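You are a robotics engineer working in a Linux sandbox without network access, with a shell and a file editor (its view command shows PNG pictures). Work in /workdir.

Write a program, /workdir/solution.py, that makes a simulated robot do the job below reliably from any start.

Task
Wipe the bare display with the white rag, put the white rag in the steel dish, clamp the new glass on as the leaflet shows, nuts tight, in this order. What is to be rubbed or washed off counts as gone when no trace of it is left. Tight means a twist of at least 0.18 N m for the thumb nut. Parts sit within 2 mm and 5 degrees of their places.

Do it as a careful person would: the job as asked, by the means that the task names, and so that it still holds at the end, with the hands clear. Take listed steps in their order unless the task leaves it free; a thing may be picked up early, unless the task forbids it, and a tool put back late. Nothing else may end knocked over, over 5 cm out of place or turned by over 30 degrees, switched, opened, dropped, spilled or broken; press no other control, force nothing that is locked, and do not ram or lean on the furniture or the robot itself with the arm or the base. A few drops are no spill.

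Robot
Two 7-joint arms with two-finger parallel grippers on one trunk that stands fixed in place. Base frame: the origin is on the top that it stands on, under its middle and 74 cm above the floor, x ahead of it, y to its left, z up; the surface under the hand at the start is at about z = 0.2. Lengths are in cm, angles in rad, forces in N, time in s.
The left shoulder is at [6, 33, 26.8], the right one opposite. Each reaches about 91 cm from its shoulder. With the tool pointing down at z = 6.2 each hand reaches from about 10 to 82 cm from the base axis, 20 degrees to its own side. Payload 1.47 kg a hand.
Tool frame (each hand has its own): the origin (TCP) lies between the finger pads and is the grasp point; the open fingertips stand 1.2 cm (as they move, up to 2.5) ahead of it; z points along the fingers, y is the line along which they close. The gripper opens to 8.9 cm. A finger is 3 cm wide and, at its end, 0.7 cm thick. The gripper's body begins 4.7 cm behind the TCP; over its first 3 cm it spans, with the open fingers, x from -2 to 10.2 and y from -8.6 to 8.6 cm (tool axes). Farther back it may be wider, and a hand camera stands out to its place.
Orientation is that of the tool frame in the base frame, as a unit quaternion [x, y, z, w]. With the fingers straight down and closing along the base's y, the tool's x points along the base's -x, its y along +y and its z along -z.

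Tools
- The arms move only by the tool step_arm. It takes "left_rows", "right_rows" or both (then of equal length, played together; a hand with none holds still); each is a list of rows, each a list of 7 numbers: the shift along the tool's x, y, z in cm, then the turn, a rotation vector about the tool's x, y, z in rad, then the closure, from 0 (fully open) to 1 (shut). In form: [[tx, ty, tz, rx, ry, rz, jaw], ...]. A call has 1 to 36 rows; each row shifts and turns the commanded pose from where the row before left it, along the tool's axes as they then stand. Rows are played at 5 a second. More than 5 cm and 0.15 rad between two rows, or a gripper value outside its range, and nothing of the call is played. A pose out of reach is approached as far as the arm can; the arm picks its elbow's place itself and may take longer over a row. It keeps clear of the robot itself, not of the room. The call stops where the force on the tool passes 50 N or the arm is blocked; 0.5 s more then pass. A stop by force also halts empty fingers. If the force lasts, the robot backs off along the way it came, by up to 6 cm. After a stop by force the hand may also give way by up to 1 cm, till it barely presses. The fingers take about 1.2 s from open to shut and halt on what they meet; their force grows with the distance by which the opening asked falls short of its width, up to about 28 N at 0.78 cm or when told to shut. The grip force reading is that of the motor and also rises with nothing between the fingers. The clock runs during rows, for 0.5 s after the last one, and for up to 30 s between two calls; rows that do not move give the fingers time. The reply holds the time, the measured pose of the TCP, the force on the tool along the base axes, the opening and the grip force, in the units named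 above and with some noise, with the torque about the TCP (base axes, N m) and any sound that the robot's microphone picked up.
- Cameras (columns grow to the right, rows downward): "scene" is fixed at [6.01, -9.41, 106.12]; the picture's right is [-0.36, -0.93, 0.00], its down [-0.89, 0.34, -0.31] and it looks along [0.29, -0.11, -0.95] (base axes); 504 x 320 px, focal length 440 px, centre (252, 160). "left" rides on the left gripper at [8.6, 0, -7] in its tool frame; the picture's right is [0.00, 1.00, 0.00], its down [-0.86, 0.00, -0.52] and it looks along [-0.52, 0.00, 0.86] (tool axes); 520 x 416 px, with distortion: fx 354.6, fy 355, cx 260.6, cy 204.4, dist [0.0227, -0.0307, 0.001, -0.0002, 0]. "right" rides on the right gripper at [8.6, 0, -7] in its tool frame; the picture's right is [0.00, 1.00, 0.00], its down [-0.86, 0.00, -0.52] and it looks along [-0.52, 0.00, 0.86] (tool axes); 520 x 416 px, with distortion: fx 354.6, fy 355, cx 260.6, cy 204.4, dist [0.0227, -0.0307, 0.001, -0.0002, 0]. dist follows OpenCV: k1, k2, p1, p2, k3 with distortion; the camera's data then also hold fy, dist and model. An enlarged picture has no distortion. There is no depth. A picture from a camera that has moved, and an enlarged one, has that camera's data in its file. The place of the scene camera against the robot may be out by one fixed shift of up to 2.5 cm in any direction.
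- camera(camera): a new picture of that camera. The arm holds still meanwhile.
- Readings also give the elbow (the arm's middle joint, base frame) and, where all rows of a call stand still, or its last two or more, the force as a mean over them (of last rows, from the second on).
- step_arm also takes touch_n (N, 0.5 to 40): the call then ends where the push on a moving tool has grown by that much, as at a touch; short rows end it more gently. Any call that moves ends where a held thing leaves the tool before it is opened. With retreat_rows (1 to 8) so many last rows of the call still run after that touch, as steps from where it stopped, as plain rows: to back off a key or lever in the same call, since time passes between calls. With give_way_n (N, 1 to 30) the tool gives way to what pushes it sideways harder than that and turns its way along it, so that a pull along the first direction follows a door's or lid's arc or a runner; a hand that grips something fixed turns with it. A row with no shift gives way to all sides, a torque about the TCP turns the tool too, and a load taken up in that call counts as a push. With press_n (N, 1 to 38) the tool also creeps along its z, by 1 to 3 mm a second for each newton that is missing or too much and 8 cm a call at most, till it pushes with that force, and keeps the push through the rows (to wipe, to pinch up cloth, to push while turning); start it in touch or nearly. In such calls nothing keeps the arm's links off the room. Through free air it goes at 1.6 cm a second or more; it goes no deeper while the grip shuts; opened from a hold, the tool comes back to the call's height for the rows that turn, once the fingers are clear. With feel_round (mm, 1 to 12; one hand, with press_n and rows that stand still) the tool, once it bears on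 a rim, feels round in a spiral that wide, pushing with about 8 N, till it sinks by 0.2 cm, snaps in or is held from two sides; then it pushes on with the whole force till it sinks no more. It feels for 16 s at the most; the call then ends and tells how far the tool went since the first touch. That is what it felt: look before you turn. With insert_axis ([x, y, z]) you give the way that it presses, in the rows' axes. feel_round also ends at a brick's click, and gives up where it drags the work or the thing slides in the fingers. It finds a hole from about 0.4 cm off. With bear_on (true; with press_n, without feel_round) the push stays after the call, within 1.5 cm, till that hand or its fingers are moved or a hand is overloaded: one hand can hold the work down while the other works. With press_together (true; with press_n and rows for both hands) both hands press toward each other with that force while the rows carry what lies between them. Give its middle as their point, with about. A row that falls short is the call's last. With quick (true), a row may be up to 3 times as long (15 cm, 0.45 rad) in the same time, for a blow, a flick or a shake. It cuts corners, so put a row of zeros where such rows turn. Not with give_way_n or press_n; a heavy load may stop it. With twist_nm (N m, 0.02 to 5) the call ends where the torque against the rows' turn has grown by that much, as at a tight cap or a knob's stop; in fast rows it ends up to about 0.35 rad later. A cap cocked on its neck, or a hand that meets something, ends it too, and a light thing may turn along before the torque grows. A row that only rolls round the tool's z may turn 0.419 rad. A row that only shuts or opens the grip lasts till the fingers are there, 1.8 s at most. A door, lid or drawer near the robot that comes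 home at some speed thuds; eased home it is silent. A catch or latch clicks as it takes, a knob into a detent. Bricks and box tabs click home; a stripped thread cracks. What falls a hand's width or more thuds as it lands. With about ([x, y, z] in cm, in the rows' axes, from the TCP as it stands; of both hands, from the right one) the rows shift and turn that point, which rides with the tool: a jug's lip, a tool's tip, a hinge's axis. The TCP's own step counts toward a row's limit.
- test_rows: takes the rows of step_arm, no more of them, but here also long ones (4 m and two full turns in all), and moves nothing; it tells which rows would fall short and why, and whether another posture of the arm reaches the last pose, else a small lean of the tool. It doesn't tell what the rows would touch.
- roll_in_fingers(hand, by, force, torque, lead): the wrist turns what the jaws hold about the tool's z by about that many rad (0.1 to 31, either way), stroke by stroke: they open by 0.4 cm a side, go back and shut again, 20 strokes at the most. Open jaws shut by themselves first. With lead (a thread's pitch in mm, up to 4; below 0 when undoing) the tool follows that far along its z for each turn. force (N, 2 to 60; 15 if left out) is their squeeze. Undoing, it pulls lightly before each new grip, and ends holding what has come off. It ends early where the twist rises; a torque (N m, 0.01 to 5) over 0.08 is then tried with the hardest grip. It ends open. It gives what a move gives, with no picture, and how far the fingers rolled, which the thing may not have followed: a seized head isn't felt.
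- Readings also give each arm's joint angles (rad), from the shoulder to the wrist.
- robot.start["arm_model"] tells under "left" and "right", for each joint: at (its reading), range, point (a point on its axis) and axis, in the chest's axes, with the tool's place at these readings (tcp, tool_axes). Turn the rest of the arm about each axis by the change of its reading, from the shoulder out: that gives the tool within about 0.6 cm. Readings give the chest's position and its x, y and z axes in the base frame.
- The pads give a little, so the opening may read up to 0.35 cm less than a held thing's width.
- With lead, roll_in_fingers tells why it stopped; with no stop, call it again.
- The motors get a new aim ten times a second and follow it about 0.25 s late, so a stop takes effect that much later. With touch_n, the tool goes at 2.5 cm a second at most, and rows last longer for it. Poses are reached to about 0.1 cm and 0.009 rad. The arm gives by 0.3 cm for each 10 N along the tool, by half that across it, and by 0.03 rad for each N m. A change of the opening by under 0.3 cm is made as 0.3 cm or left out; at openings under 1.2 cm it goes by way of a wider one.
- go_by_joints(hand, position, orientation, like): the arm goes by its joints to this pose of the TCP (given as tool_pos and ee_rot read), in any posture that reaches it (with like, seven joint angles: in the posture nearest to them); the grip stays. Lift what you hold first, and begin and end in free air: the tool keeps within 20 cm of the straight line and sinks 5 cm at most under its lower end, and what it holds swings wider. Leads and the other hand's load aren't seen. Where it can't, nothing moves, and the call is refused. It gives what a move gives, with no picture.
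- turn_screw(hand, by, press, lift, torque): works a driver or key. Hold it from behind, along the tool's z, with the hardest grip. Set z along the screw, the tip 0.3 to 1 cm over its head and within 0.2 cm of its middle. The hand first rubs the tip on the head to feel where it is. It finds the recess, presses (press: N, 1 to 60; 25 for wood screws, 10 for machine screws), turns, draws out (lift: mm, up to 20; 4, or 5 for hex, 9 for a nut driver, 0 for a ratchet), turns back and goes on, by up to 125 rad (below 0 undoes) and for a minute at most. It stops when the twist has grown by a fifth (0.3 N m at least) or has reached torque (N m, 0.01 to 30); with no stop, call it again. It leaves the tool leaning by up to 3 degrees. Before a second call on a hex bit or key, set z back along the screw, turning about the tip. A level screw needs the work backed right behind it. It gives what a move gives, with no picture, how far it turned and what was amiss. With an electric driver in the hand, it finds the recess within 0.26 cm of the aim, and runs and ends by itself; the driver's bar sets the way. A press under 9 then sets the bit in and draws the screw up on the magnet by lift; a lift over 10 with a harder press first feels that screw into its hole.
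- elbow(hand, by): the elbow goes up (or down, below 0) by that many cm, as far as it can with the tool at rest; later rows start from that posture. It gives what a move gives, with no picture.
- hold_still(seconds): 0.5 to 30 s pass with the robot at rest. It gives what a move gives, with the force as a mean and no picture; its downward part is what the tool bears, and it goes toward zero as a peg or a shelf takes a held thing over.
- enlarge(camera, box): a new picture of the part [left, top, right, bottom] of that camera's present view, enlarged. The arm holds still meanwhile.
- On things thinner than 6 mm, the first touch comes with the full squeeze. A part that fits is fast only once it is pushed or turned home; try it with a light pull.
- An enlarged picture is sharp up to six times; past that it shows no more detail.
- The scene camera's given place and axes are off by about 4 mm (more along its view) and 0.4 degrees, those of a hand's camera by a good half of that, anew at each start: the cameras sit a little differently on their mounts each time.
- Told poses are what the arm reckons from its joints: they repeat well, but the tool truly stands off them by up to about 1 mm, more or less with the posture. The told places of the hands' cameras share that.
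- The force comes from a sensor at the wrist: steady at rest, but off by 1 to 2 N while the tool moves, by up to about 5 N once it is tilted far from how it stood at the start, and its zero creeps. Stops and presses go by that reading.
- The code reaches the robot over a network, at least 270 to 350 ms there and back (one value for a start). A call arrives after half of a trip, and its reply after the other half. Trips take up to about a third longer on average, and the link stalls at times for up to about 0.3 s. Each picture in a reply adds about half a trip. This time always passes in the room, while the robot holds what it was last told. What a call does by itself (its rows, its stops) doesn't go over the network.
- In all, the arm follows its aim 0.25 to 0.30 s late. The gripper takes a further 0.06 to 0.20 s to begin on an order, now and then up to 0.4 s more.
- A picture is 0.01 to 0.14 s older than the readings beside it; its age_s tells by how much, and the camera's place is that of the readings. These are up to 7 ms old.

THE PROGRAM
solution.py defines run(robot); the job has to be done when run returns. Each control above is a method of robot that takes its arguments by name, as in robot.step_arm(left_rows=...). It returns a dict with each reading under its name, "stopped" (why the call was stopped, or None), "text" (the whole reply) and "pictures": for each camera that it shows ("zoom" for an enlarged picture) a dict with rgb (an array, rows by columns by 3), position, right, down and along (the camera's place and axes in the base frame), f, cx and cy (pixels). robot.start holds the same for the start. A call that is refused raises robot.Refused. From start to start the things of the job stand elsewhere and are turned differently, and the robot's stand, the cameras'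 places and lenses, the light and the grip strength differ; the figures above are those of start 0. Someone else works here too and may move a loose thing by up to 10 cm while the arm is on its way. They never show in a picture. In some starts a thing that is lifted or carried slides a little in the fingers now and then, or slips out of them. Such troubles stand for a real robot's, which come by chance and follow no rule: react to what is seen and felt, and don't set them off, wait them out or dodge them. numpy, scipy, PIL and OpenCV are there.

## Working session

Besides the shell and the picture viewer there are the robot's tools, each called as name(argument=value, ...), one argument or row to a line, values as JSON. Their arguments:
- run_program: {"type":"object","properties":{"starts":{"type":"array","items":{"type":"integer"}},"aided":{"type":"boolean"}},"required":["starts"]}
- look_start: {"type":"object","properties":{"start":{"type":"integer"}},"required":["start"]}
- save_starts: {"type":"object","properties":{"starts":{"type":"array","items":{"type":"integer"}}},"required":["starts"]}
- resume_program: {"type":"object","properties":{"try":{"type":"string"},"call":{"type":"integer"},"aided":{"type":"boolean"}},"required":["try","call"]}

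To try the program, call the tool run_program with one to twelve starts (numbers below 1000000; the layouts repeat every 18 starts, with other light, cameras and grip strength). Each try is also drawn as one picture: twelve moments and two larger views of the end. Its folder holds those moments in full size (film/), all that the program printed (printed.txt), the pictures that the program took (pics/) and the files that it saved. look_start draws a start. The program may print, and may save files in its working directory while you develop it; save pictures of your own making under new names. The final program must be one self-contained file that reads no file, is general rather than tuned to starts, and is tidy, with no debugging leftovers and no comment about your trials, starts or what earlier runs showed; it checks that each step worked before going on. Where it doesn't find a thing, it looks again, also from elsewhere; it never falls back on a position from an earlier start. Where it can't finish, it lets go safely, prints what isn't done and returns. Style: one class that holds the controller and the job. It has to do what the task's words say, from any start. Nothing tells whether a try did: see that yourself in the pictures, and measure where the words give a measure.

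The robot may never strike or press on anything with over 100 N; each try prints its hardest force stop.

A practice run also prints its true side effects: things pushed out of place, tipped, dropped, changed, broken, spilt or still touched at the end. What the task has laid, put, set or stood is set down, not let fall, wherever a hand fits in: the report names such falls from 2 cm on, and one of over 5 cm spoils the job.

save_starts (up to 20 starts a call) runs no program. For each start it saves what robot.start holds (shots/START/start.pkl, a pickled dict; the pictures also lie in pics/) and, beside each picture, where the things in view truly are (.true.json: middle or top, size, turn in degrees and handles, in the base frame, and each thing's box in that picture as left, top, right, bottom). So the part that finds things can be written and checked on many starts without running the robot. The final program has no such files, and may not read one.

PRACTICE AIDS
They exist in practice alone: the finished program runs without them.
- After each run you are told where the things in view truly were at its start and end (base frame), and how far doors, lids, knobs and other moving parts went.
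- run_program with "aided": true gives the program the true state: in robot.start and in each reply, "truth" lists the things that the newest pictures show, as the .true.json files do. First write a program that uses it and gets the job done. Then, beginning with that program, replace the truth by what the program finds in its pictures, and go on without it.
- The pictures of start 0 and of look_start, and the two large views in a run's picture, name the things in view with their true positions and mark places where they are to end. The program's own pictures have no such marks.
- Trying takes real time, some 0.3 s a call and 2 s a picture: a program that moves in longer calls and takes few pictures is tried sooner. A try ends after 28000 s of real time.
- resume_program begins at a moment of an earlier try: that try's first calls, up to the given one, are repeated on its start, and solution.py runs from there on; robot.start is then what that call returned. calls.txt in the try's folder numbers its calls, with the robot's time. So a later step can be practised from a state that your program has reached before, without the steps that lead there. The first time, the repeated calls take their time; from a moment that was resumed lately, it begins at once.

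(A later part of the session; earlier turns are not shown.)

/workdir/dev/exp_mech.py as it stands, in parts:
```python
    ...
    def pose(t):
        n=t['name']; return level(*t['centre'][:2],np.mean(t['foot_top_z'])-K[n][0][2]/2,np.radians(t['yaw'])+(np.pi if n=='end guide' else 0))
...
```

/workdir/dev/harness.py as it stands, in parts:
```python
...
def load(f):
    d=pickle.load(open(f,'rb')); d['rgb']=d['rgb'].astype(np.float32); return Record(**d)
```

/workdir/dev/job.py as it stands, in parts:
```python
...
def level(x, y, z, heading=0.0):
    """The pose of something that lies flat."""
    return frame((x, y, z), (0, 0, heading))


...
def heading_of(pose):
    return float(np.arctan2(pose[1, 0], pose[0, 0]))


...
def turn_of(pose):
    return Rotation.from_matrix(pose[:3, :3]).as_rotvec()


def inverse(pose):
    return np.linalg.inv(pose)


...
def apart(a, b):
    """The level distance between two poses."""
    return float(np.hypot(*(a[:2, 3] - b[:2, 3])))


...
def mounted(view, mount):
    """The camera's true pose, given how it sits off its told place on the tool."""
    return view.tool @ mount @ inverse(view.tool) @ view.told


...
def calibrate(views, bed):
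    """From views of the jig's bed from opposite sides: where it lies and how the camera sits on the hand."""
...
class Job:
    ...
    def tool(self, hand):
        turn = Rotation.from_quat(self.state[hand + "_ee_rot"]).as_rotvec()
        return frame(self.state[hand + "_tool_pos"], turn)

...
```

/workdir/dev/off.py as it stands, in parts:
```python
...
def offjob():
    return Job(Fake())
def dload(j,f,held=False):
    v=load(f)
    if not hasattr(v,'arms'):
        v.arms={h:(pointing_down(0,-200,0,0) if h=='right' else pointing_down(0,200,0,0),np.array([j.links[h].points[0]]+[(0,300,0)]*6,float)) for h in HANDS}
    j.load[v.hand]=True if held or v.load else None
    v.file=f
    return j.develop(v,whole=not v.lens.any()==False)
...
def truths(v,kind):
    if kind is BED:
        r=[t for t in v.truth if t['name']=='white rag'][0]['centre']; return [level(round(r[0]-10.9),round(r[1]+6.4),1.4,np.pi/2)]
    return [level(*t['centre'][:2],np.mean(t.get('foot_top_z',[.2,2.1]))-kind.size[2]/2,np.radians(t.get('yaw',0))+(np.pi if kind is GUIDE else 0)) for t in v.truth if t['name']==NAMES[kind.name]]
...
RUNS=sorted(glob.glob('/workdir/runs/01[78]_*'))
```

```bash
cd /workdir && cat > dev/v8.py <<'E'
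from off import *
NOM=np.eye(4); NOM[:3,3]=(8.6,0,-7); NOM[:3,:3]=Rotation.from_euler('xyz',(-31.15,0,90),degrees=True).as_matrix()
for r in ('/workdir/runs/019_start0','/workdir/runs/019_start2'):
  for hand in HANDS:
    print(r,hand)
    last=None
    for f in sorted(glob.glob(r+'/v*.pkl')):
        d=pickle.load(open(f,'rb'))
        if d['hand']!=hand: continue
        T=d['tool']; N=T@NOM; C=d['told']
        if last is not None and apart(last,T)<1: continue
        last=T
        db=C[:3,3]-N[:3,3]; rb=turn_of(C@inverse(N))
        print('  %-22s'%f.split('/')[-1][:-4],T[:3,3].round(0),'%5.0f'%np.degrees(heading_of(T)),'base',db.round(2),np.degrees(rb).round(2),' tool',(T[:3,:3].T@db).round(2),np.degrees(T[:3,:3].T@rb).round(2))
E
python3 dev/v8.py
```

```text
/workdir/runs/019_start0 left
  v001_survey            [34. -0. 32.]    90 base [ 0.05 -0.02  0.07] [ 0.15  0.02 -0.01]  tool [-0.02  0.05 -0.07] [0.02 0.15 0.01]
  v002_survey            [34. 23. 32.]    90 base [ 0.07 -0.01  0.08] [ 0.06  0.05 -0.07]  tool [-0.01  0.07 -0.08] [0.05 0.06 0.07]
  v010_display           [25. -6. 10.]    -3 base [0.03 0.02 0.07] [ 0.08  0.09 -0.02]  tool [ 0.03 -0.02 -0.07] [ 0.08 -0.1   0.02]
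  v012_display_over      [ 28. -25.   5.]   -90 base [0.08 0.01 0.04] [ 0.15  0.12 -0.08]  tool [-0.01 -0.08 -0.04] [-0.12 -0.15  0.08]
  v015_glass             [26.  5. 10.]    -3 base [ 0.03 -0.05  0.11] [ 0.16  0.14 -0.26]  tool [ 0.04  0.05 -0.11] [ 0.15 -0.15  0.26]
  v017_glass_over        [ 28. -25.   5.]    90 base [ 0.09 -0.    0.03] [-0.    0.15 -0.02]  tool [ 0.    0.09 -0.03] [ 0.15 -0.    0.02]
  v040_nut               [47. -4. 10.]   -58 base [0.02 0.02 0.08] [0.05 0.07 0.  ]  tool [-0.01 -0.03 -0.08] [-0.03 -0.08 -0.  ]
  v042_nut_over          [ 28. -35.   9.]    90 base [ 0.06 -0.04  0.07] [ 0.11  0.06 -0.06]  tool [-0.04  0.06 -0.07] [0.06 0.11 0.06]
/workdir/runs/019_start0 right
  v003_survey            [ 35. -46.  32.]    90 base [-0.1  -0.02  0.01] [-0.03  0.07 -0.04]  tool [-0.02 -0.1  -0.01] [ 0.07 -0.03  0.04]
  v004_survey            [ 35. -22.  32.]    90 base [-0.05 -0.12  0.04] [ 0.35  0.16 -0.06]  tool [-0.12 -0.05 -0.04] [0.16 0.35 0.06]
  v005_guide             [ 29. -69.  10.]    98 base [-0.08 -0.03  0.02] [ 0.1   0.07 -0.08]  tool [-0.02 -0.09 -0.02] [0.06 0.11 0.08]
  v007_guide_over        [ 28. -31.   5.]   -90 base [-0.1  -0.01  0.  ] [0.04 0.07 0.02]  tool [ 0.01  0.1  -0.  ] [-0.07 -0.04 -0.02]
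  v020_pad               [ 40. -46.  10.]    40 base [-0.12 -0.11  0.08] [0.1  0.15 0.02]  tool [-0.17  0.01 -0.08] [ 0.17 -0.05 -0.02]
  v022_pad_over          [ 28. -25.   5.]    90 base [-0.07 -0.06  0.01] [0.11 0.15 0.03]  tool [-0.06 -0.07 -0.01] [ 0.15  0.11 -0.03]
  v025_plate             [ 19. -51.  10.]    13 base [-0.14 -0.03  0.01] [ 0.19 -0.01 -0.03]  tool [-0.15 -0.01 -0.01] [0.18 0.05 0.03]
  v027_plate_over        [ 28. -25.   8.]    90 base [-0.06 -0.04  0.01] [-0.02  0.04  0.02]  tool [-0.04 -0.06 -0.01] [ 0.04 -0.03 -0.02]
  v030_washer            [ 35. -55.  10.]    53 base [-0.1  -0.06  0.01] [-0.03  0.06 -0.02]  tool [-0.11 -0.04 -0.01] [ 0.03 -0.06  0.02]
  v032_washer_over       [ 28. -35.   9.]    90 base [-0.1  -0.09  0.01] [0.16 0.13 0.  ]  tool [-0.09 -0.1  -0.01] [ 0.13  0.16 -0.01]
  v035_washer            [ 40. -37.  10.]   108 base [-0.23 -0.05 -0.01] [-0.07 -0.13  0.26]  tool [ 0.02 -0.23  0.01] [-0.11 -0.1  -0.26]
  v037_washer_over       [ 28. -15.   9.]    90 base [-0.11 -0.07 -0.01] [0.09 0.1  0.  ]  tool [-0.07 -0.11  0.01] [ 0.1   0.09 -0.  ]
  v048_nut               [43.  9. 10.]   135 base [ 0.01 -0.05  0.17] [ 0.3   0.16 -0.17]  tool [-0.04 -0.03 -0.17] [-0.1   0.32  0.17]
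  v050_nut_over          [ 28. -15.   9.]    90 base [-0.1  -0.08 -0.03] [ 0.04  0.04 -0.01]  tool [-0.08 -0.1   0.03] [0.04 0.04 0.01]
/workdir/runs/019_start2 left
  v001_survey            [34. -0. 32.]    90 base [ 0.07 -0.08  0.05] [-0.1  -0.01 -0.04]  tool [-0.08  0.07 -0.05] [-0.01 -0.1   0.04]
  v002_survey            [34. 23. 32.]    90 base [ 0.06 -0.07  0.03] [-0.06 -0.03  0.06]  tool [-0.07  0.06 -0.03] [-0.03 -0.06 -0.05]
  v010_display           [35. -2. 10.]    10 base [ 0.05 -0.03  0.04] [-0.1  -0.06  0.12]  tool [ 0.05  0.04 -0.04] [-0.11  0.04 -0.12]
  v012_display_over      [ 28. -20.   5.]   -90 base [0.04 0.   0.07] [-0.13 -0.05  0.11]  tool [ 0.   -0.04 -0.07] [ 0.05  0.13 -0.11]
  v015_glass             [33.  9. 10.]    10 base [ 0.06 -0.09  0.06] [-0.03 -0.08 -0.14]  tool [ 0.05  0.1  -0.06] [-0.04  0.07  0.14]
  v017_glass_over        [ 28. -20.   5.]    90 base [ 0.06 -0.08  0.09] [-0.05 -0.04  0.06]  tool [-0.08  0.06 -0.09] [-0.04 -0.04 -0.06]
  v040_nut               [ 20. -12.  10.]   -78 base [ 0.02 -0.02  0.09] [-0.18 -0.12  0.  ]  tool [ 0.02 -0.01 -0.09] [ 0.08  0.2  -0.01]
  v042_nut_over          [ 28. -30.   9.]    90 base [ 0.07 -0.08  0.08] [-0.07 -0.12 -0.05]  tool [-0.08  0.07 -0.08] [-0.12 -0.07  0.05]
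/workdir/runs/019_start2 right
  v003_survey            [ 35. -46.  32.]    90 base [-0.06  0.03 -0.07] [-0.14 -0.06 -0.05]  tool [ 0.03 -0.06  0.07] [-0.06 -0.14  0.05]
  v004_survey            [ 35. -22.  32.]    90 base [-0.1   0.    0.02] [0.03 0.   0.1 ]  tool [-0.   -0.1  -0.02] [ 0.    0.03 -0.1 ]
  v005_guide             [ 33. -57.  10.]    92 base [-0.07  0.06 -0.01] [-0.17 -0.09  0.03]  tool [ 0.07 -0.07  0.01] [-0.08 -0.18 -0.03]
  v007_guide_over        [ 28. -27.   5.]    90 base [-0.09  0.04  0.02] [ 0.01 -0.06  0.06]  tool [ 0.04 -0.09 -0.02] [-0.06  0.01 -0.06]
  v020_pad               [ 37. -40.  10.]    89 base [-0.14 -0.03  0.02] [ 0.04 -0.2  -0.16]  tool [-0.03 -0.14 -0.02] [-0.2   0.04  0.16]
  v022_pad_over          [ 28. -20.   5.]   -90 base [-0.1   0.11  0.01] [-0.19 -0.05  0.08]  tool [-0.11  0.1  -0.01] [ 0.05  0.19 -0.08]
  v025_plate             [ 22. -50.  10.]  -107 base [-0.09  0.04 -0.02] [-0.01 -0.17  0.11]  tool [-0.01  0.1   0.02] [ 0.16 -0.04 -0.11]
  v027_plate_over        [ 28. -20.   8.]    90 base [-0.13  0.04 -0.02] [-0.13 -0.08  0.12]  tool [ 0.04 -0.13  0.02] [-0.08 -0.13 -0.12]
  v030_washer            [ 35. -50.  10.]    51 base [-0.12  0.06 -0.02] [-0.2  -0.09  0.07]  tool [-0.03 -0.13  0.02] [-0.2  -0.1  -0.07]
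  v032_washer_over       [ 28. -30.   9.]    90 base [-0.1   0.03 -0.04] [-0.1  -0.1   0.07]  tool [ 0.03 -0.1   0.04] [-0.1  -0.1  -0.07]
  v035_washer            [ 49. -32.  10.]   159 base [-0.07  0.05  0.01] [-0.02 -0.24 -0.11]  tool [ 0.08  0.02 -0.01] [-0.06 -0.23  0.11]
  v037_washer_over       [ 28. -10.   9.]    90 base [-0.13  0.04 -0.01] [-0.15 -0.04  0.13]  tool [ 0.04 -0.13  0.01] [-0.04 -0.15 -0.13]
  v049_nut               [46. -4. 10.]   115 base [ 0.02 -0.22  0.01] [ 0.08 -0.09 -0.1 ]  tool [-0.21 -0.07 -0.01] [-0.12  0.04  0.11]
  v051_nut_over          [ 28. -10.   9.]    90 base [-0.1   0.03  0.  ] [-0.13 -0.12  0.02]  tool [ 0.03 -0.1  -0.  ] [-0.12 -0.13 -0.02]
```

```bash
cd /workdir && cat > dev/v9.py <<'E'
from off import *
NOM=np.eye(4); NOM[:3,3]=(8.6,0,-7); NOM[:3,:3]=Rotation.from_euler('xyz',(-31.15,0,90),degrees=True).as_matrix()
R={0:[],1:[],2:[]}
for r in RUNS:
  for hand in HANDS:
    out=[]
    for mode in (0,1,2):
        j=offjob()
        V=[v for v in (dload(j,f) for f in sorted(glob.glob(r+'/v*jig.pkl'))) if v.hand==hand]
        off=np.mean([v.told[:3,3]-(v.tool@NOM)[:3,3] for v in V],0)
        for v in V:
            if mode==1: v.told=v.tool@NOM
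            if mode==2:
                v.told[:3,3]=(v.tool@NOM)[:3,3]
            v.camera=v.told
        T=truths(V[0],BED)[0]
        bed,mount,ag=calibrate(V,T@level(.2,-.2,0,0.01))
        res=[]
        for v in V:
            v.camera=mounted(v,mount); s=fit([v],BED,bed,(.3,.3,.001,1e-4,1e-4,.05)); res.append((*(s.pose[:2,3]-bed[:2,3]),np.degrees(heading_of(inverse(bed)@s.pose))))
        res=np.array(res); e=(*(bed[:2,3]-T[:2,3]),np.degrees(heading_of(inverse(T)@bed)))
        R[mode].append((*e,*np.sqrt((res**2).mean(0))))
        out.append('%5.2f %5.2f %5.2f (%.3f) m %s'%(*e,np.sqrt((res[:,:2]**2).mean()),mount[:3,3].round(2)))
    print(r[-7:],hand[0],'off',off.round(2),' | '.join(out[:2]))
for m in R: print(m,np.sqrt((np.array(R[m])**2).mean(0)))
E
python3 dev/v9.py
```

```text
start13 l off [ 0.09 -0.01  0.07]  0.03 -0.08  0.13 (0.000) m [ 0.18 -0.03 -0.01] | -0.07 -0.04  0.02 (0.001) m [ 0.16  0.01 -0.1 ]
start13 r off [-0.11  0.03  0.02] -0.09  0.00 -0.34 (0.006) m [-0.16 -0.13 -0.14] | -0.01 -0.01 -0.38 (0.079) m [-0.19 -0.19 -0.15]
_start7 l off [-0.05  0.02  0.05] -0.04  0.01  0.00 (0.004) m [-0.21 -0.1   0.05] |  0.03 -0.04 -0.01 (0.015) m [-0.25 -0.09 -0.  ]
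_start7 r off [ 0.08 -0.08 -0.01]  0.01 -0.07 -0.11 (0.005) m [-0.42  0.03  0.34] | -0.02 -0.01 -0.07 (0.034) m [-0.42  0.03  0.36]
_start0 l off [0.06 0.02 0.07]  0.10  0.05  0.09 (0.008) m [-0.11  0.04 -0.03] |  0.06  0.02  0.11 (0.011) m [-0.15  0.03 -0.13]
_start0 r off [-0.09 -0.04  0.01] -0.11 -0.01 -0.13 (0.016) m [ 0.08  0.04 -0.34] |  0.02 -0.02 -0.06 (0.015) m [ 0.07  0.07 -0.36]
_start1 l off [0.03 0.05 0.09]  0.05  0.01  0.03 (0.006) m [ 0.12  0.06 -0.07] |  0.01 -0.04  0.02 (0.008) m [ 0.11  0.07 -0.15]
_start1 r off [-0.01 -0.12  0.01] -0.04 -0.07  0.05 (0.005) m [ 0.08  0.15 -0.  ] | -0.05  0.03  0.16 (0.030) m [ 0.02  0.12 -0.  ]
start12 l off [-0.06 -0.06  0.04] -0.05 -0.04 -0.16 (0.010) m [-0.02  0.15 -0.02] |  0.04  0.01 -0.14 (0.023) m [-0.04  0.12 -0.07]
start12 r off [ 0.09  0.08 -0.04] -0.07  0.09 -0.65 (0.062) m [ 0.2   0.05 -0.2 ] | -0.10  0.04 -0.60 (0.026) m [ 0.14  0.03 -0.2 ]
start14 l off [0.03 0.04 0.08]  0.04  0.01  0.34 (0.002) m [-0.11 -0.03  0.16] |  0.02 -0.01  0.26 (0.006) m [-0.18 -0.07  0.09]
start14 r off [-0.01 -0.07  0.02] -0.01 -0.10  0.16 (0.004) m [ 0.16 -0.32 -0.15] |  0.01  0.01  0.13 (0.014) m [ 0.12 -0.34 -0.17]
start15 l off [0.01 0.06 0.09] -0.02  0.01  0.06 (0.006) m [-0.06 -0.11  0.16] | -0.02 -0.02 -0.00 (0.019) m [-0.05 -0.13  0.11]
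start15 r off [-0.01 -0.08  0.  ]  0.01 -0.09  0.16 (0.015) m [-0.05 -0.02 -0.24] |  0.03  0.01  0.17 (0.016) m [-0.07 -0.05 -0.25]
start17 l off [ 0.07 -0.01  0.07]  0.09  0.04 -0.15 (0.025) m [-0.08 -0.07 -0.09] | -0.00  0.04 -0.13 (0.003) m [-0.11 -0.08 -0.17]
start17 r off [-0.09  0.01  0.01]  0.10 -0.09  0.21 (0.021) m [-0.05 -0.05  0.28] |  0.16 -0.11  0.26 (0.035) m [-0.11 -0.03  0.26]
_start2 l off [ 0.07 -0.04  0.07]  0.08 -0.05  0.41 (0.007) m [-0.27  0.07  0.5 ] | -0.02  0.02  0.30 (0.012) m [-0.28  0.04  0.4 ]
_start2 r off [-0.11  0.07  0.01] -0.10  0.04  0.38 (0.014) m [ 0.38  0.22 -0.34] |  0.01  0.00  0.34 (0.010) m [ 0.34  0.22 -0.36]
_start5 l off [-0.06  0.05  0.09] -0.05  0.01  0.29 (0.005) m [-0.27 -0.03  0.57] | -0.01 -0.03  0.24 (0.005) m [-0.33 -0.01  0.48]
_start5 r off [ 0.1  -0.07  0.01]  0.11 -0.10 -0.05 (0.008) m [-0.03  0.01 -0.13] |  0.01 -0.01 -0.14 (0.013) m [-0.07 -0.03 -0.15]
_start6 l off [-0.04  0.05  0.08] -0.05  0.08  0.02 (0.007) m [-0.1   0.07  0.02] | -0.02 -0.02  0.08 (0.028) m [-0.09  0.08 -0.01]
_start6 r off [ 0.12 -0.05  0.03]  0.11 -0.03 -0.23 (0.019) m [ 0.2  -0.07 -0.4 ] | -0.02 -0.01 -0.13 (0.024) m [ 0.18 -0.06 -0.41]
_start8 l off [-0.04  0.04  0.06] -0.04  0.01 -0.00 (0.008) m [-0.08  0.09 -0.02] |  0.02 -0.03 -0.04 (0.007) m [-0.08  0.08 -0.1 ]
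_start8 r off [ 0.06 -0.06 -0.01]  0.08 -0.12 -0.15 (0.010) m [-0.02  0.35 -0.17] |  0.05 -0.03 -0.21 (0.022) m [-0.06  0.33 -0.16]
0 [0.071 0.063 0.235 0.01  0.022 0.027]
1 [0.048 0.032 0.215 0.031 0.016 0.058]
2 [0.057 0.043 0.236 0.014 0.025 0.025]
```

```bash
cd /workdir && cat runs/018_start0/solution.py; echo ------; cat runs/009_start0/solution.py; ls runs/009_start0 runs/009_start0/pics; python3 - <<'E'
import pickle,glob
for n in range(18):
    s=pickle.load(open(f'/workdir/shots/{n}/start.pkl','rb'))
    print(n,s['left_tool_pos'],s['left_ee_rot'],s['right_tool_pos'],s['right_ee_rot'])
E
grep -n "rolled" runs/019_start0/log.txt | cut -c1-900 | head -4
```

```text
import sys; sys.path.insert(0,'/workdir/dev')
from harness import *
def run(robot):
    j=make(robot); RF,LU,RU=ARMS
    def shot(arm,T,tag):
        ok=j.travel(arm,T); j.tag=tag; j.say(tag,ok,T[:3,3])
        if ok: j.look(arm[0])
        return ok
    shot(LU,pointing_down(34,0,32,np.pi/2),'survey') if j.tool('right')[1,3]<-45 else (j.travel(RU,pointing_down(34,-50,32,np.pi/2)),shot(LU,pointing_down(34,0,32,np.pi/2),'survey'))
    shot(LU,pointing_down(34,23,32,np.pi/2),'survey')
    shot(RF,pointing_down(35,-46,32,np.pi/2),'survey')
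    shot(RF,pointing_down(35,-22,32,np.pi/2),'survey')
    T=list(j.truth.values())
    get=lambda n:[t for t in T if t['name']==n]
    L=get('leaflet')[0]; a=np.radians(L['yaw']); j.leaflet=level(*L['centre'][:2],0,a)@frame((0,-9.65,0))
    rag=get('white rag')[0]['centre']; jig=level(rag[0]-10.9,rag[1]+6.4,0,np.pi/2); j.jig={'right':jig,'left':jig}
    def calib(arm):
        for h in (0,np.pi):
            for z,back in ((HOVER,0),(20,-1)):
                shot(arm,jig@pointing_down(back*np.cos(h),0,z,h),'jig')
    def hover(arms):
      for n,back in (('silicone pad',1),('pressure plate',4.5),('end guide',0),('nylon washer',0),('thumb nut',0),('white rag',0),('steel dish',1),('bare display',1),('cover glass',1)):
        for t in get(n):
            if t.get('done'): continue
            if n in('bare display','cover glass') and arms[0]==RF: continue
            hs=np.radians(t.get('yaw',0))+np.array([0,np.pi] if n[:2] not in('ny','th','wh') else np.arange(6)*np.pi/3)
            c=[(min(j.room_at(arm,P,8.9),3)-0.3*abs(j.posture(*arm,P)[6]-j.joints(arm[0])[6]),arm,P) for arm in arms for h in hs for P in [pointing_down(*t['centre'][:2],HOVER,h)@frame((back,0,0))] if j.room_at(arm,P,8.9)>0]
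            if c: _,arm,P=max(c,key=lambda x:x[0]); t['done']=shot(arm,P,n.split()[-1])
            else: j.say('no way',n,t['centre'])
    calib(RF); hover([RF]); j.park('right'); calib(LU); hover([LU]); j.park('left')
------
import sys; sys.path.insert(0,'/workdir/dev')
from base import *
from kin import Kin
def run(robot):
    b=B(robot); b.jaw['right']=1.0; j=1.0
    R=down(-3); c=np.array([25.2,-6.4,0]); ax=-R[:,0]
    def views(t):
        for k,(d,z,y) in enumerate(((4,12,-3),(0,12,-3),(8,16,-3))):
            b.go('right',c+ax*d+[0,0,z],down(y)); b.snap('right',f'w{t}_{k}')
    views(0)
    for rnd in range(2):
        b.go('right',c+[0,0,6],R)
        r=b.go('right',c+[0,0,4.1],R,touch_n=2,step=1)
        pts=[(0,0)]
        for end in (1,-1):
            for u in (1.6,3.2,3.2,3.2):
                pts+=[(end*u,1.4),(end*u,-1.4)]
            pts+=[(0,0)]
        rows=[]
        for a,e in zip(pts,pts[1:]):
            d=np.array(e)-a; n=int(np.ceil(np.linalg.norm(d)/0.8)); rows+=[[d[0]/n,d[1]/n,0,0,0,0,j]]*n
        for i in range(0,len(rows),12):
            r=b.call('step_arm',right_rows=rows[i:i+12],press_n=4); print(r['stopped'],r['right_tool_pos'],r['right_wrist_force'],r['right_wrist_torque'],r['right_width'])
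        p,_=b.pose('right'); b.go('right',p+[0,0,5],R)
        views(rnd+1)
runs/009_start0:
calls.txt
film
film.png
pics
printed.txt
solution.py
v_w0_0.pkl
v_w0_1.pkl
v_w0_2.pkl
v_w1_0.pkl
v_w1_1.pkl
v_w1_2.pkl
v_w2_0.pkl
v_w2_1.pkl
v_w2_2.pkl

runs/009_start0/pics:
040_right.json
040_right.png
043_right.json
043_right.png
045_right.json
045_right.png
047_right.json
047_right.png
063_right.json
063_right.png
066_right.json
066_right.png
068_right.json
068_right.png
084_right.json
084_right.png
087_right.json
087_right.png
089_right.json
089_right.png
0 [46.29, -1.8, 26.7] [0.0, 1.0, 0.0, 0.0] [35.65, -53.26, 32.26] [0.0, 1.0, 0.0, 0.0]
1 [39.0, -3.64, 29.51] [0.0, 1.0, -0.001, 0.001] [8.62, -72.99, 26.94] [0.0, 1.0, -0.001, 0.0]
2 [31.85, -3.63, 36.99] [0.0, 1.0, 0.0, 0.0] [7.8, -73.04, 32.33] [0.0, 1.0, 0.0, 0.0]
3 [46.27, 0.37, 36.91] [0.0, 1.0, 0.0, 0.0] [43.08, -45.61, 27.51] [0.001, 1.0, 0.0, 0.0]
4 [46.25, -0.51, 33.3] [0.001, 1.0, 0.0, 0.0] [18.59, -71.07, 35.53] [0.0, 1.0, -0.001, 0.0]
5 [46.28, -0.02, 28.71] [0.0, 1.0, 0.0, 0.0] [36.05, -38.16, 34.9] [0.0, 1.0, 0.0, 0.0]
6 [38.48, -7.24, 31.61] [0.0, 1.0, 0.0, 0.0] [6.81, -73.03, 36.16] [0.0, 1.0, 0.0, 0.0]
7 [46.3, 1.6, 34.74] [0.001, 1.0, 0.0, 0.0] [25.2, -68.13, 29.64] [0.0, 1.0, 0.0, 0.0]
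8 [49.88, -2.47, 29.31] [0.001, 1.0, 0.0, 0.0] [8.27, -72.93, 26.17] [0.001, 1.0, 0.001, 0.0]
9 [46.3, -1.46, 28.73] [0.0, 1.0, 0.001, 0.0] [18.65, -71.07, 36.45] [-0.001, 1.0, -0.002, -0.001]
10 [39.12, -3.15, 31.66] [0.0, 1.0, -0.001, 0.0] [38.32, -51.37, 31.58] [0.0, 1.0, 0.0, 0.0]
11 [46.26, -0.93, 34.05] [0.0, 1.0, 0.001, 0.0] [37.26, -46.23, 31.36] [0.0, 1.0, 0.0, 0.0]
12 [46.14, 3.28, 23.98] [0.001, 1.0, 0.0, 0.0] [40.41, -41.94, 27.48] [0.003, 1.0, 0.001, 0.001]
13 [31.73, -4.36, 37.02] [0.001, 1.0, 0.0, 0.0] [6.79, -73.03, 28.02] [0.0, 1.0, 0.0, 0.0]
14 [46.32, -0.49, 29.37] [-0.001, 1.0, 0.0, 0.0] [43.38, -35.84, 31.64] [0.0, 1.0, 0.0, 0.0]
15 [38.7, -5.83, 30.84] [0.0, 1.0, 0.0, 0.001] [18.65, -70.97, 29.45] [0.0, 1.0, 0.0, -0.001]
16 [50.98, 0.46, 28.89] [0.0, 1.0, 0.0, 0.0] [9.93, -62.13, 34.16] [0.0, 1.0, 0.0, -0.001]
17 [46.25, -0.78, 32.61] [0.001, 1.0, 0.001, 0.0] [6.79, -73.0, 27.9] [0.001, 1.0, 0.002, 0.0]
241:fingers rolled: 6.004
265:fingers rolled: 18.5
289:fingers rolled: 15.708
327:fingers rolled: 1.745
```

```bash
cd /workdir && python3 - <<'E'
import cv2,numpy as np
P='/workdir/runs/009_start0/pics/%s_right.png'
ims=[cv2.imread(P%n) for n in ('043','045','047','063','066','068')]
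cv2.imwrite('dev/m.png',np.vstack([np.hstack(ims[:3]),np.hstack(ims[3:])]))
E
sed -n 222,300p runs/019_start0/log.txt | cut -c1-220 | grep -v "^left_\|^right_\|^chest\|^time" ; grep "left_joint" runs/019_start0/log.txt | tail -4
```

```text
fingers rolled: 6.004
strokes: 3 [ 28.04 -34.64   7.45] [-0.6   0.1   1.1   0.   -0.06  0.02]
[ 484.0|  820] {'name': 'thumb nut', 'centre': [28.0, -34.6, 5.4], 'size': [2.8, 2.8, 1.4], 'yaw': -142.0, 'tilt': 0, 'foot_top_z': [4.7, 6.1]}
[ 548.6|  921] time: 548.6
fingers rolled: 18.5
strokes: 7 [ 28.09 -34.5    7.12] [-0.4  -0.2   1.1   0.04 -0.04  0.01]
[ 548.6|  923] {'name': 'thumb nut', 'centre': [28.0, -34.6, 5.1], 'size': [2.8, 2.8, 1.4], 'yaw': -122.0, 'tilt': 0, 'foot_top_z': [4.4, 5.8]}
[ 610.4| 1023] time: 610.4
fingers rolled: 15.708
strokes: 6 [ 28.12 -34.58   6.71] [-0.3   0.1   0.7  -0.01 -0.01  0.01]
[ 610.4| 1025] {'name': 'thumb nut', 'centre': [28.0, -34.6, 4.9], 'size': [2.8, 2.8, 1.4], 'yaw': 57.0, 'tilt': 0, 'foot_top_z': [4.2, 5.6]}
[ 613.4| 1029] PLACED {'name': 'thumb nut', 'centre': [28.0, -34.6, 4.9], 'size': [2.8, 2.8, 1.4], 'yaw': 57.0, 'tilt': 0, 'foot_top_z': [4.2, 5.6]}
[ 626.6| 1043] nut True [42.7  9.1  9.8]
[ 633.6| 1051]   settle 3 [-0.014 -0.    -0.013] [-0.003 -0.001 -0.   ]
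[ 635.2| 1053] down None [-0.2   0.   -0.5  -0.01 -0.02  0.  ]
[ 639.4| 1058]   settle 3 [-0.028  0.085  0.048] [ 0.007  0.001 -0.   ]
[ 641.5| 1061] grip 2.68 15.6 [ 0.    0.2  -0.3  -0.04  0.01 -0.01]
[ 643.2| 1066] {'name': 'thumb nut', 'centre': [42.7, 9.1, 7.7], 'size': [2.8, 2.8, 1.4], 'yaw': -67.0, 'tilt': 0, 'foot_top_z': [7.0, 8.4]} 2.6
[ 652.9| 1083]   settle 3 [0.05  0.02  0.017] [ 0.001 -0.004 -0.007]
[ 652.9| 1084] {'name': 'thumb nut', 'centre': [28.0, -15.6, 6.6], 'size': [2.8, 2.8, 1.4], 'yaw': -112.0, 'tilt': 0, 'foot_top_z': [5.9, 7.3]} 2.6
left_joint angles: [0.112, -0.883, -0.579, 2.655, -0.45, 1.307, -0.162]
left_joint angles: [0.112, -0.883, -0.579, 2.655, -0.45, 1.307, -0.162]
left_joint angles: [0.112, -0.883, -0.579, 2.655, -0.45, 1.307, -0.162]
left_joint angles: [0.112, -0.883, -0.579, 2.655, -0.45, 1.307, -0.162]
```

View /workdir/dev/m.png

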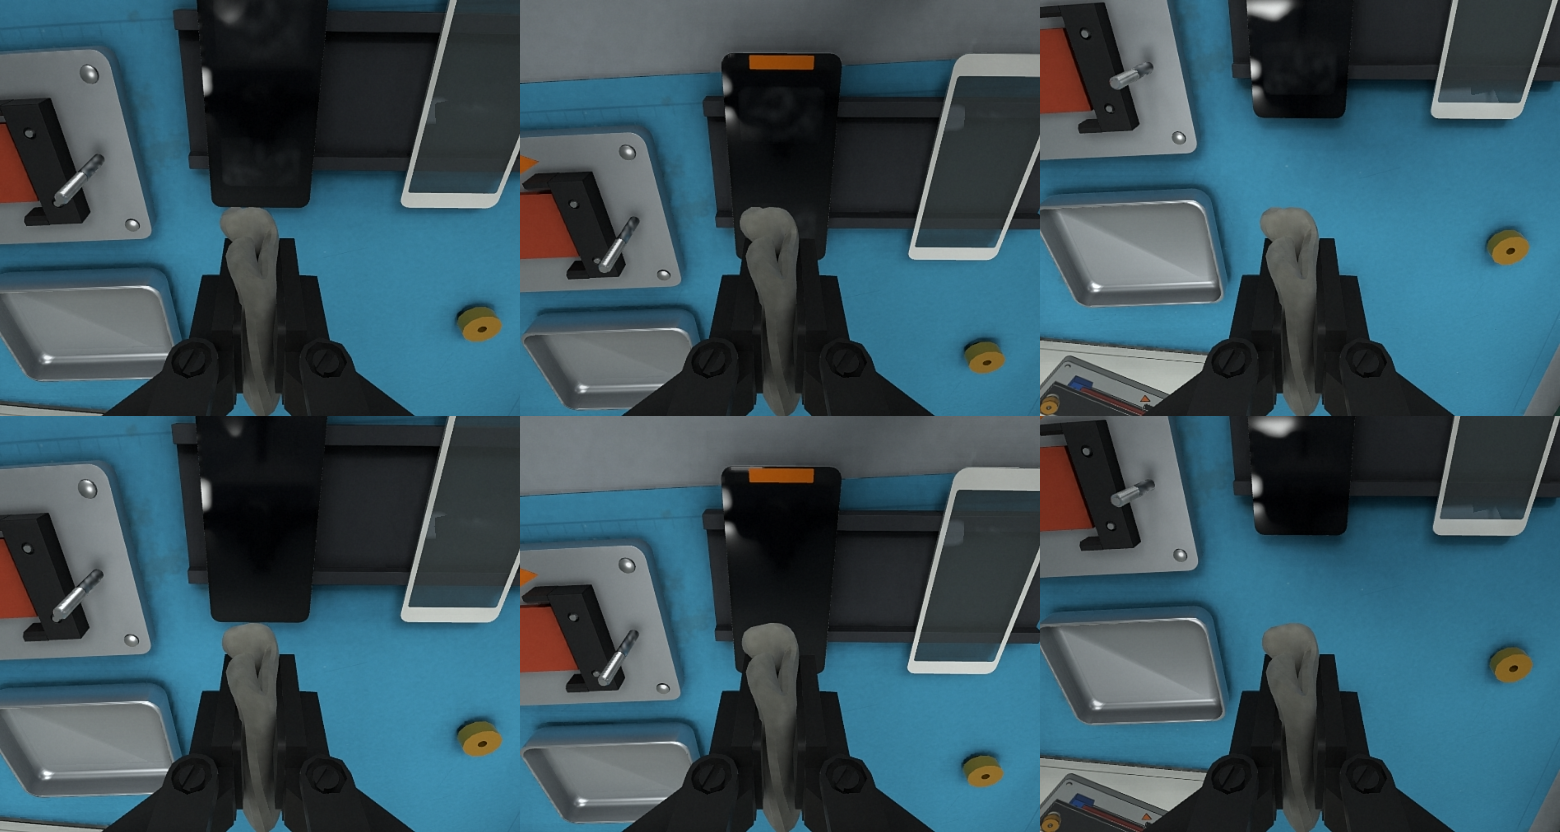

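```bash
cd /workdir && sed -n 222,242p runs/019_start0/log.txt | cut -c1-250; grep -n "twist" runs/019_start*/log.txt | cut -c1-200; grep -n -i "felt\|feel\|sank\|stopped" runs/019_start*/log.txt | cut -c1-260 | head -20; python3 - <<'E'
import json,glob
for n in range(18):
    T=json.load(open(glob.glob(f'/workdir/shots/{n}/*scene*.true.json')[0])) if glob.glob(f'/workdir/shots/{n}/*scene*.true.json') else None
    if n==0: print(glob.glob(f'/workdir/shots/{n}/*')); print(str(T)[:900])
E
```

```text
left_ee_rot: [0.8, -0.601, 0.001, -0.002]
left_wrist_force: [-0.6, 0.1, 1.1]
left_mean force: [-0.71, 0.21, 0.92]
left_wrist_torque: [0.0, -0.06, 0.02]
left_width: 3.93
left_grasp_force: 0.0
left_joint angles: [1.145, 1.126, 0.283, 0.764, -0.271, 1.279, 0.059]
left_elbow: [16.51, 6.3, 34.89]
right_tool_pos: [13.99, -57.0, 10.98]
right_ee_rot: [1.0, 0.0, 0.0, -0.001]
right_wrist_force: [-0.2, 0.1, -0.1]
right_mean force: [-0.17, 0.1, -0.1]
right_wrist_torque: [0.0, -0.03, 0.0]
right_width: 3.0
right_grasp_force: 0.1
right_joint angles: [0.351, 0.26, -1.768, 2.466, -2.77, -0.766, 1.443]
right_elbow: [13.9, -35.59, 55.39]
chest position: [0.0, 0.0, 26.8]
chest axes: [[1.0, 0.0, 0.0], [0.0, 1.0, 0.0], [0.0, 0.0, 1.0]]
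fingers rolled: 6.004
strokes: 3 [ 28.04 -34.64   7.45] [-0.6   0.1   1.1   0.   -0.06  0.02]
runs/019_start2/log.txt:256:   STOPPED roll_in_fingers the twist at the wrist rose to the torque asked for
runs/019_start2/log.txt:281:stopped: the twist at the wrist rose [ 27.99 -29.58   6.74] [-0.3  -0.4  -0.5   0.06 -0.08 -0.01]
runs/019_start2/log.txt:346:   STOPPED roll_in_fingers the twist at the wrist rose to the torque asked for
runs/019_start2/log.txt:371:stopped: the twist at the wrist rose to [ 28.05 -10.39   6.76] [ 0.1   0.1   0.1  -0.02  0.02  0.  ]
runs/019_start5/log.txt:315:   STOPPED roll_in_fingers the twist at the wrist rose to the torque asked for
runs/019_start5/log.txt:339:stopped: the twist at the wrist rose to the torque asked for [ 28.05 -10.39   6.94] [0.5  0.1  0.2  0.   0.07 0.01]
runs/019_start5/log.txt:341:   STOPPED roll_in_fingers the twist at the wrist rose to the torque asked for
runs/019_start5/log.txt:365:stopped: the twist at the wrist rose to the torque asked for [ 27.99 -10.4    6.91] [0.4  0.   0.4  0.01 0.07 0.01]
runs/019_start5/log.txt:367:   STOPPED roll_in_fingers the twist at the wrist rose to the torque asked for
runs/019_start5/log.txt:391:stopped: the twist at the wrist rose to the torque asked for [ 27.98 -10.45   6.89] [ 0.5   0.2   0.6  -0.01  0.08  0.01]
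runs/019_start5/log.txt:393:   STOPPED roll_in_fingers the twist at the wrist rose to the torque asked for
runs/019_start5/log.txt:417:stopped: the twist at the wrist rose to the torque asked for [ 27.98 -10.47   6.87] [ 0.2   0.2   0.5  -0.03  0.04  0.02]
runs/019_start5/log.txt:419:   STOPPED roll_in_fingers the twist at the wrist rose to the torque asked for
runs/019_start5/log.txt:443:stopped: the twist at the wrist rose to the torque asked for [ 27.97 -10.48   6.85] [0.3  0.1  0.1  0.   0.05 0.01]
runs/019_start5/log.txt:445:   STOPPED roll_in_fingers the twist at the wrist rose to the torque asked for
runs/019_start5/log.txt:469:stopped: the twist at the wrist rose to the torque asked for [ 27.97 -10.49   6.82] [ 0.3   0.3   0.3  -0.02  0.05  0.  ]
runs/019_start5/log.txt:471:   STOPPED roll_in_fingers the twist at the wrist rose to the torque asked for
runs/019_start5/log.txt:495:stopped: the twist at the wrist rose to the torque asked for [ 27.95 -10.48   6.82] [ 0.4   0.3  -0.1  -0.03  0.07  0.  ]
runs/019_start5/log.txt:497:   STOPPED roll_in_fingers the twist at the wrist rose to the torque asked for
runs/019_start5/log.txt:521:stopped: the twist at the wrist rose to the torque asked for [ 27.94 -10.5    6.8 ] [ 0.4   0.3   0.3  -0.03  0.07 -0.01]
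runs/019_start0/log.txt:15:[  69.5|   90] insert stopped in row 8 (right hand): the force on the tool changed by as much as was asked; the commanded pose now lies on the row's line, as far along as the tool got z 1.275658195682372 seat 1.2 [-0.3   0.3  -0.2  -
runs/019_start0/log.txt:28:[ 116.6|  159] insert stopped in row 6 (left hand): the force on the tool changed by as much as was asked; the commanded pose now lies on the row's line, as far along as the tool got z 1.8918637880917868 seat 1.5 [ 0.4  -0.9   0.8  -
runs/019_start0/log.txt:29:   STOPPED step_arm stopped in row 3 (left hand): it sank and bears again, or is held from two sides; the commanded pose is now the measured one
runs/019_start0/log.txt:60:[ 172.9|  249] insert stopped in row 4 (left hand): the force on the tool changed by as much as was asked; the commanded pose now lies on the row's line, as far along as the tool got z 2.4818598420005604 seat 1.8 [-0.1  -0.9   0.   -
runs/019_start0/log.txt:91:[ 237.3|  362] insert stopped in row 4 (right hand): the force on the tool changed by as much as was asked; the commanded pose now lies on the row's line, as far along as the tool got z 2.52508246284488 seat 2.0 [-0.2   0.3  -0.6  -0
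runs/019_start0/log.txt:122:[ 296.1|  475] insert stopped in row 15 (right hand): the force on the tool changed by as much as was asked; the commanded pose now lies on the row's line, as far along as the tool got z 2.9723371095434623 seat 2.7 [ 0.    0.2  -1.3
runs/019_start0/log.txt:123:   STOPPED step_arm stopped in row 3 (right hand): it sank and bears again, or is held from two sides; the commanded pose is now the measured one
runs/019_start0/log.txt:154:[ 342.5|  548] insert stopped in row 3 (right hand): the force on the tool changed by as much as was asked; the commanded pose now lies on the row's line, as far along as the tool got z 5.6649417996145734 seat 3.5 [-0.4   0.2  -0.4 
runs/019_start0/log.txt:155:   STOPPED step_arm stopped in row 3 (right hand): it sank and bears again, or is held from two sides; the commanded pose is now the measured one
runs/019_start0/log.txt:186:[ 398.4|  657] insert stopped in row 3 (right hand): the force on the tool changed by as much as was asked; the commanded pose now lies on the row's line, as far along as the tool got z 5.764936647937214 seat 3.5 [ 0.7   0.4  -0.1  
runs/019_start0/log.txt:187:   STOPPED step_arm stopped in row 3 (right hand): it sank and bears again, or is held from two sides; the commanded pose is now the measured one
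runs/019_start0/log.txt:218:[ 463.6|  785] insert stopped in row 7 (left hand): the force on the tool changed by as much as was asked; the commanded pose now lies on the row's line, as far along as the tool got z 4.766917110536166 seat 4.0 [-1.2  -0.3   1.4   
runs/019_start0/log.txt:303:[ 659.1| 1094] insert stopped in row 3 (right hand): the force on the tool changed by as much as was asked; the commanded pose now lies on the row's line, as far along as the tool got z 5.7769392622843325 seat 4.0 [ 0.1  -0.4  -0.7 
runs/019_start0/log.txt:305:   STOPPED roll_in_fingers the grip shut on nothing
runs/019_start0/log.txt:329:stopped: the grip shut on nothing [ 28.04 -15.07   8.37] [-0.1   0.1  -0.5   0.   -0.01 -0.01]
runs/019_start0/log.txt:331:   STOPPED roll_in_fingers the jaws are shut, and hold nothing
runs/019_start0/log.txt:355:stopped: the jaws are shut, and hold nothing [ 28.04 -15.07   8.37] [-0.1   0.   -0.5   0.01 -0.02 -0.01]
runs/019_start0/log.txt:357:   STOPPED roll_in_fingers the jaws are shut, and hold nothing
runs/019_start0/log.txt:381:stopped: the jaws are shut, and hold nothing [ 28.04 -15.07   8.37] [ 0.    0.1  -0.5   0.    0.   -0.01]
runs/019_start0/log.txt:383:   STOPPED roll_in_fingers the jaws are shut, and hold nothing
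['/workdir/shots/0/start.pkl', '/workdir/shots/0/pics']
None
```

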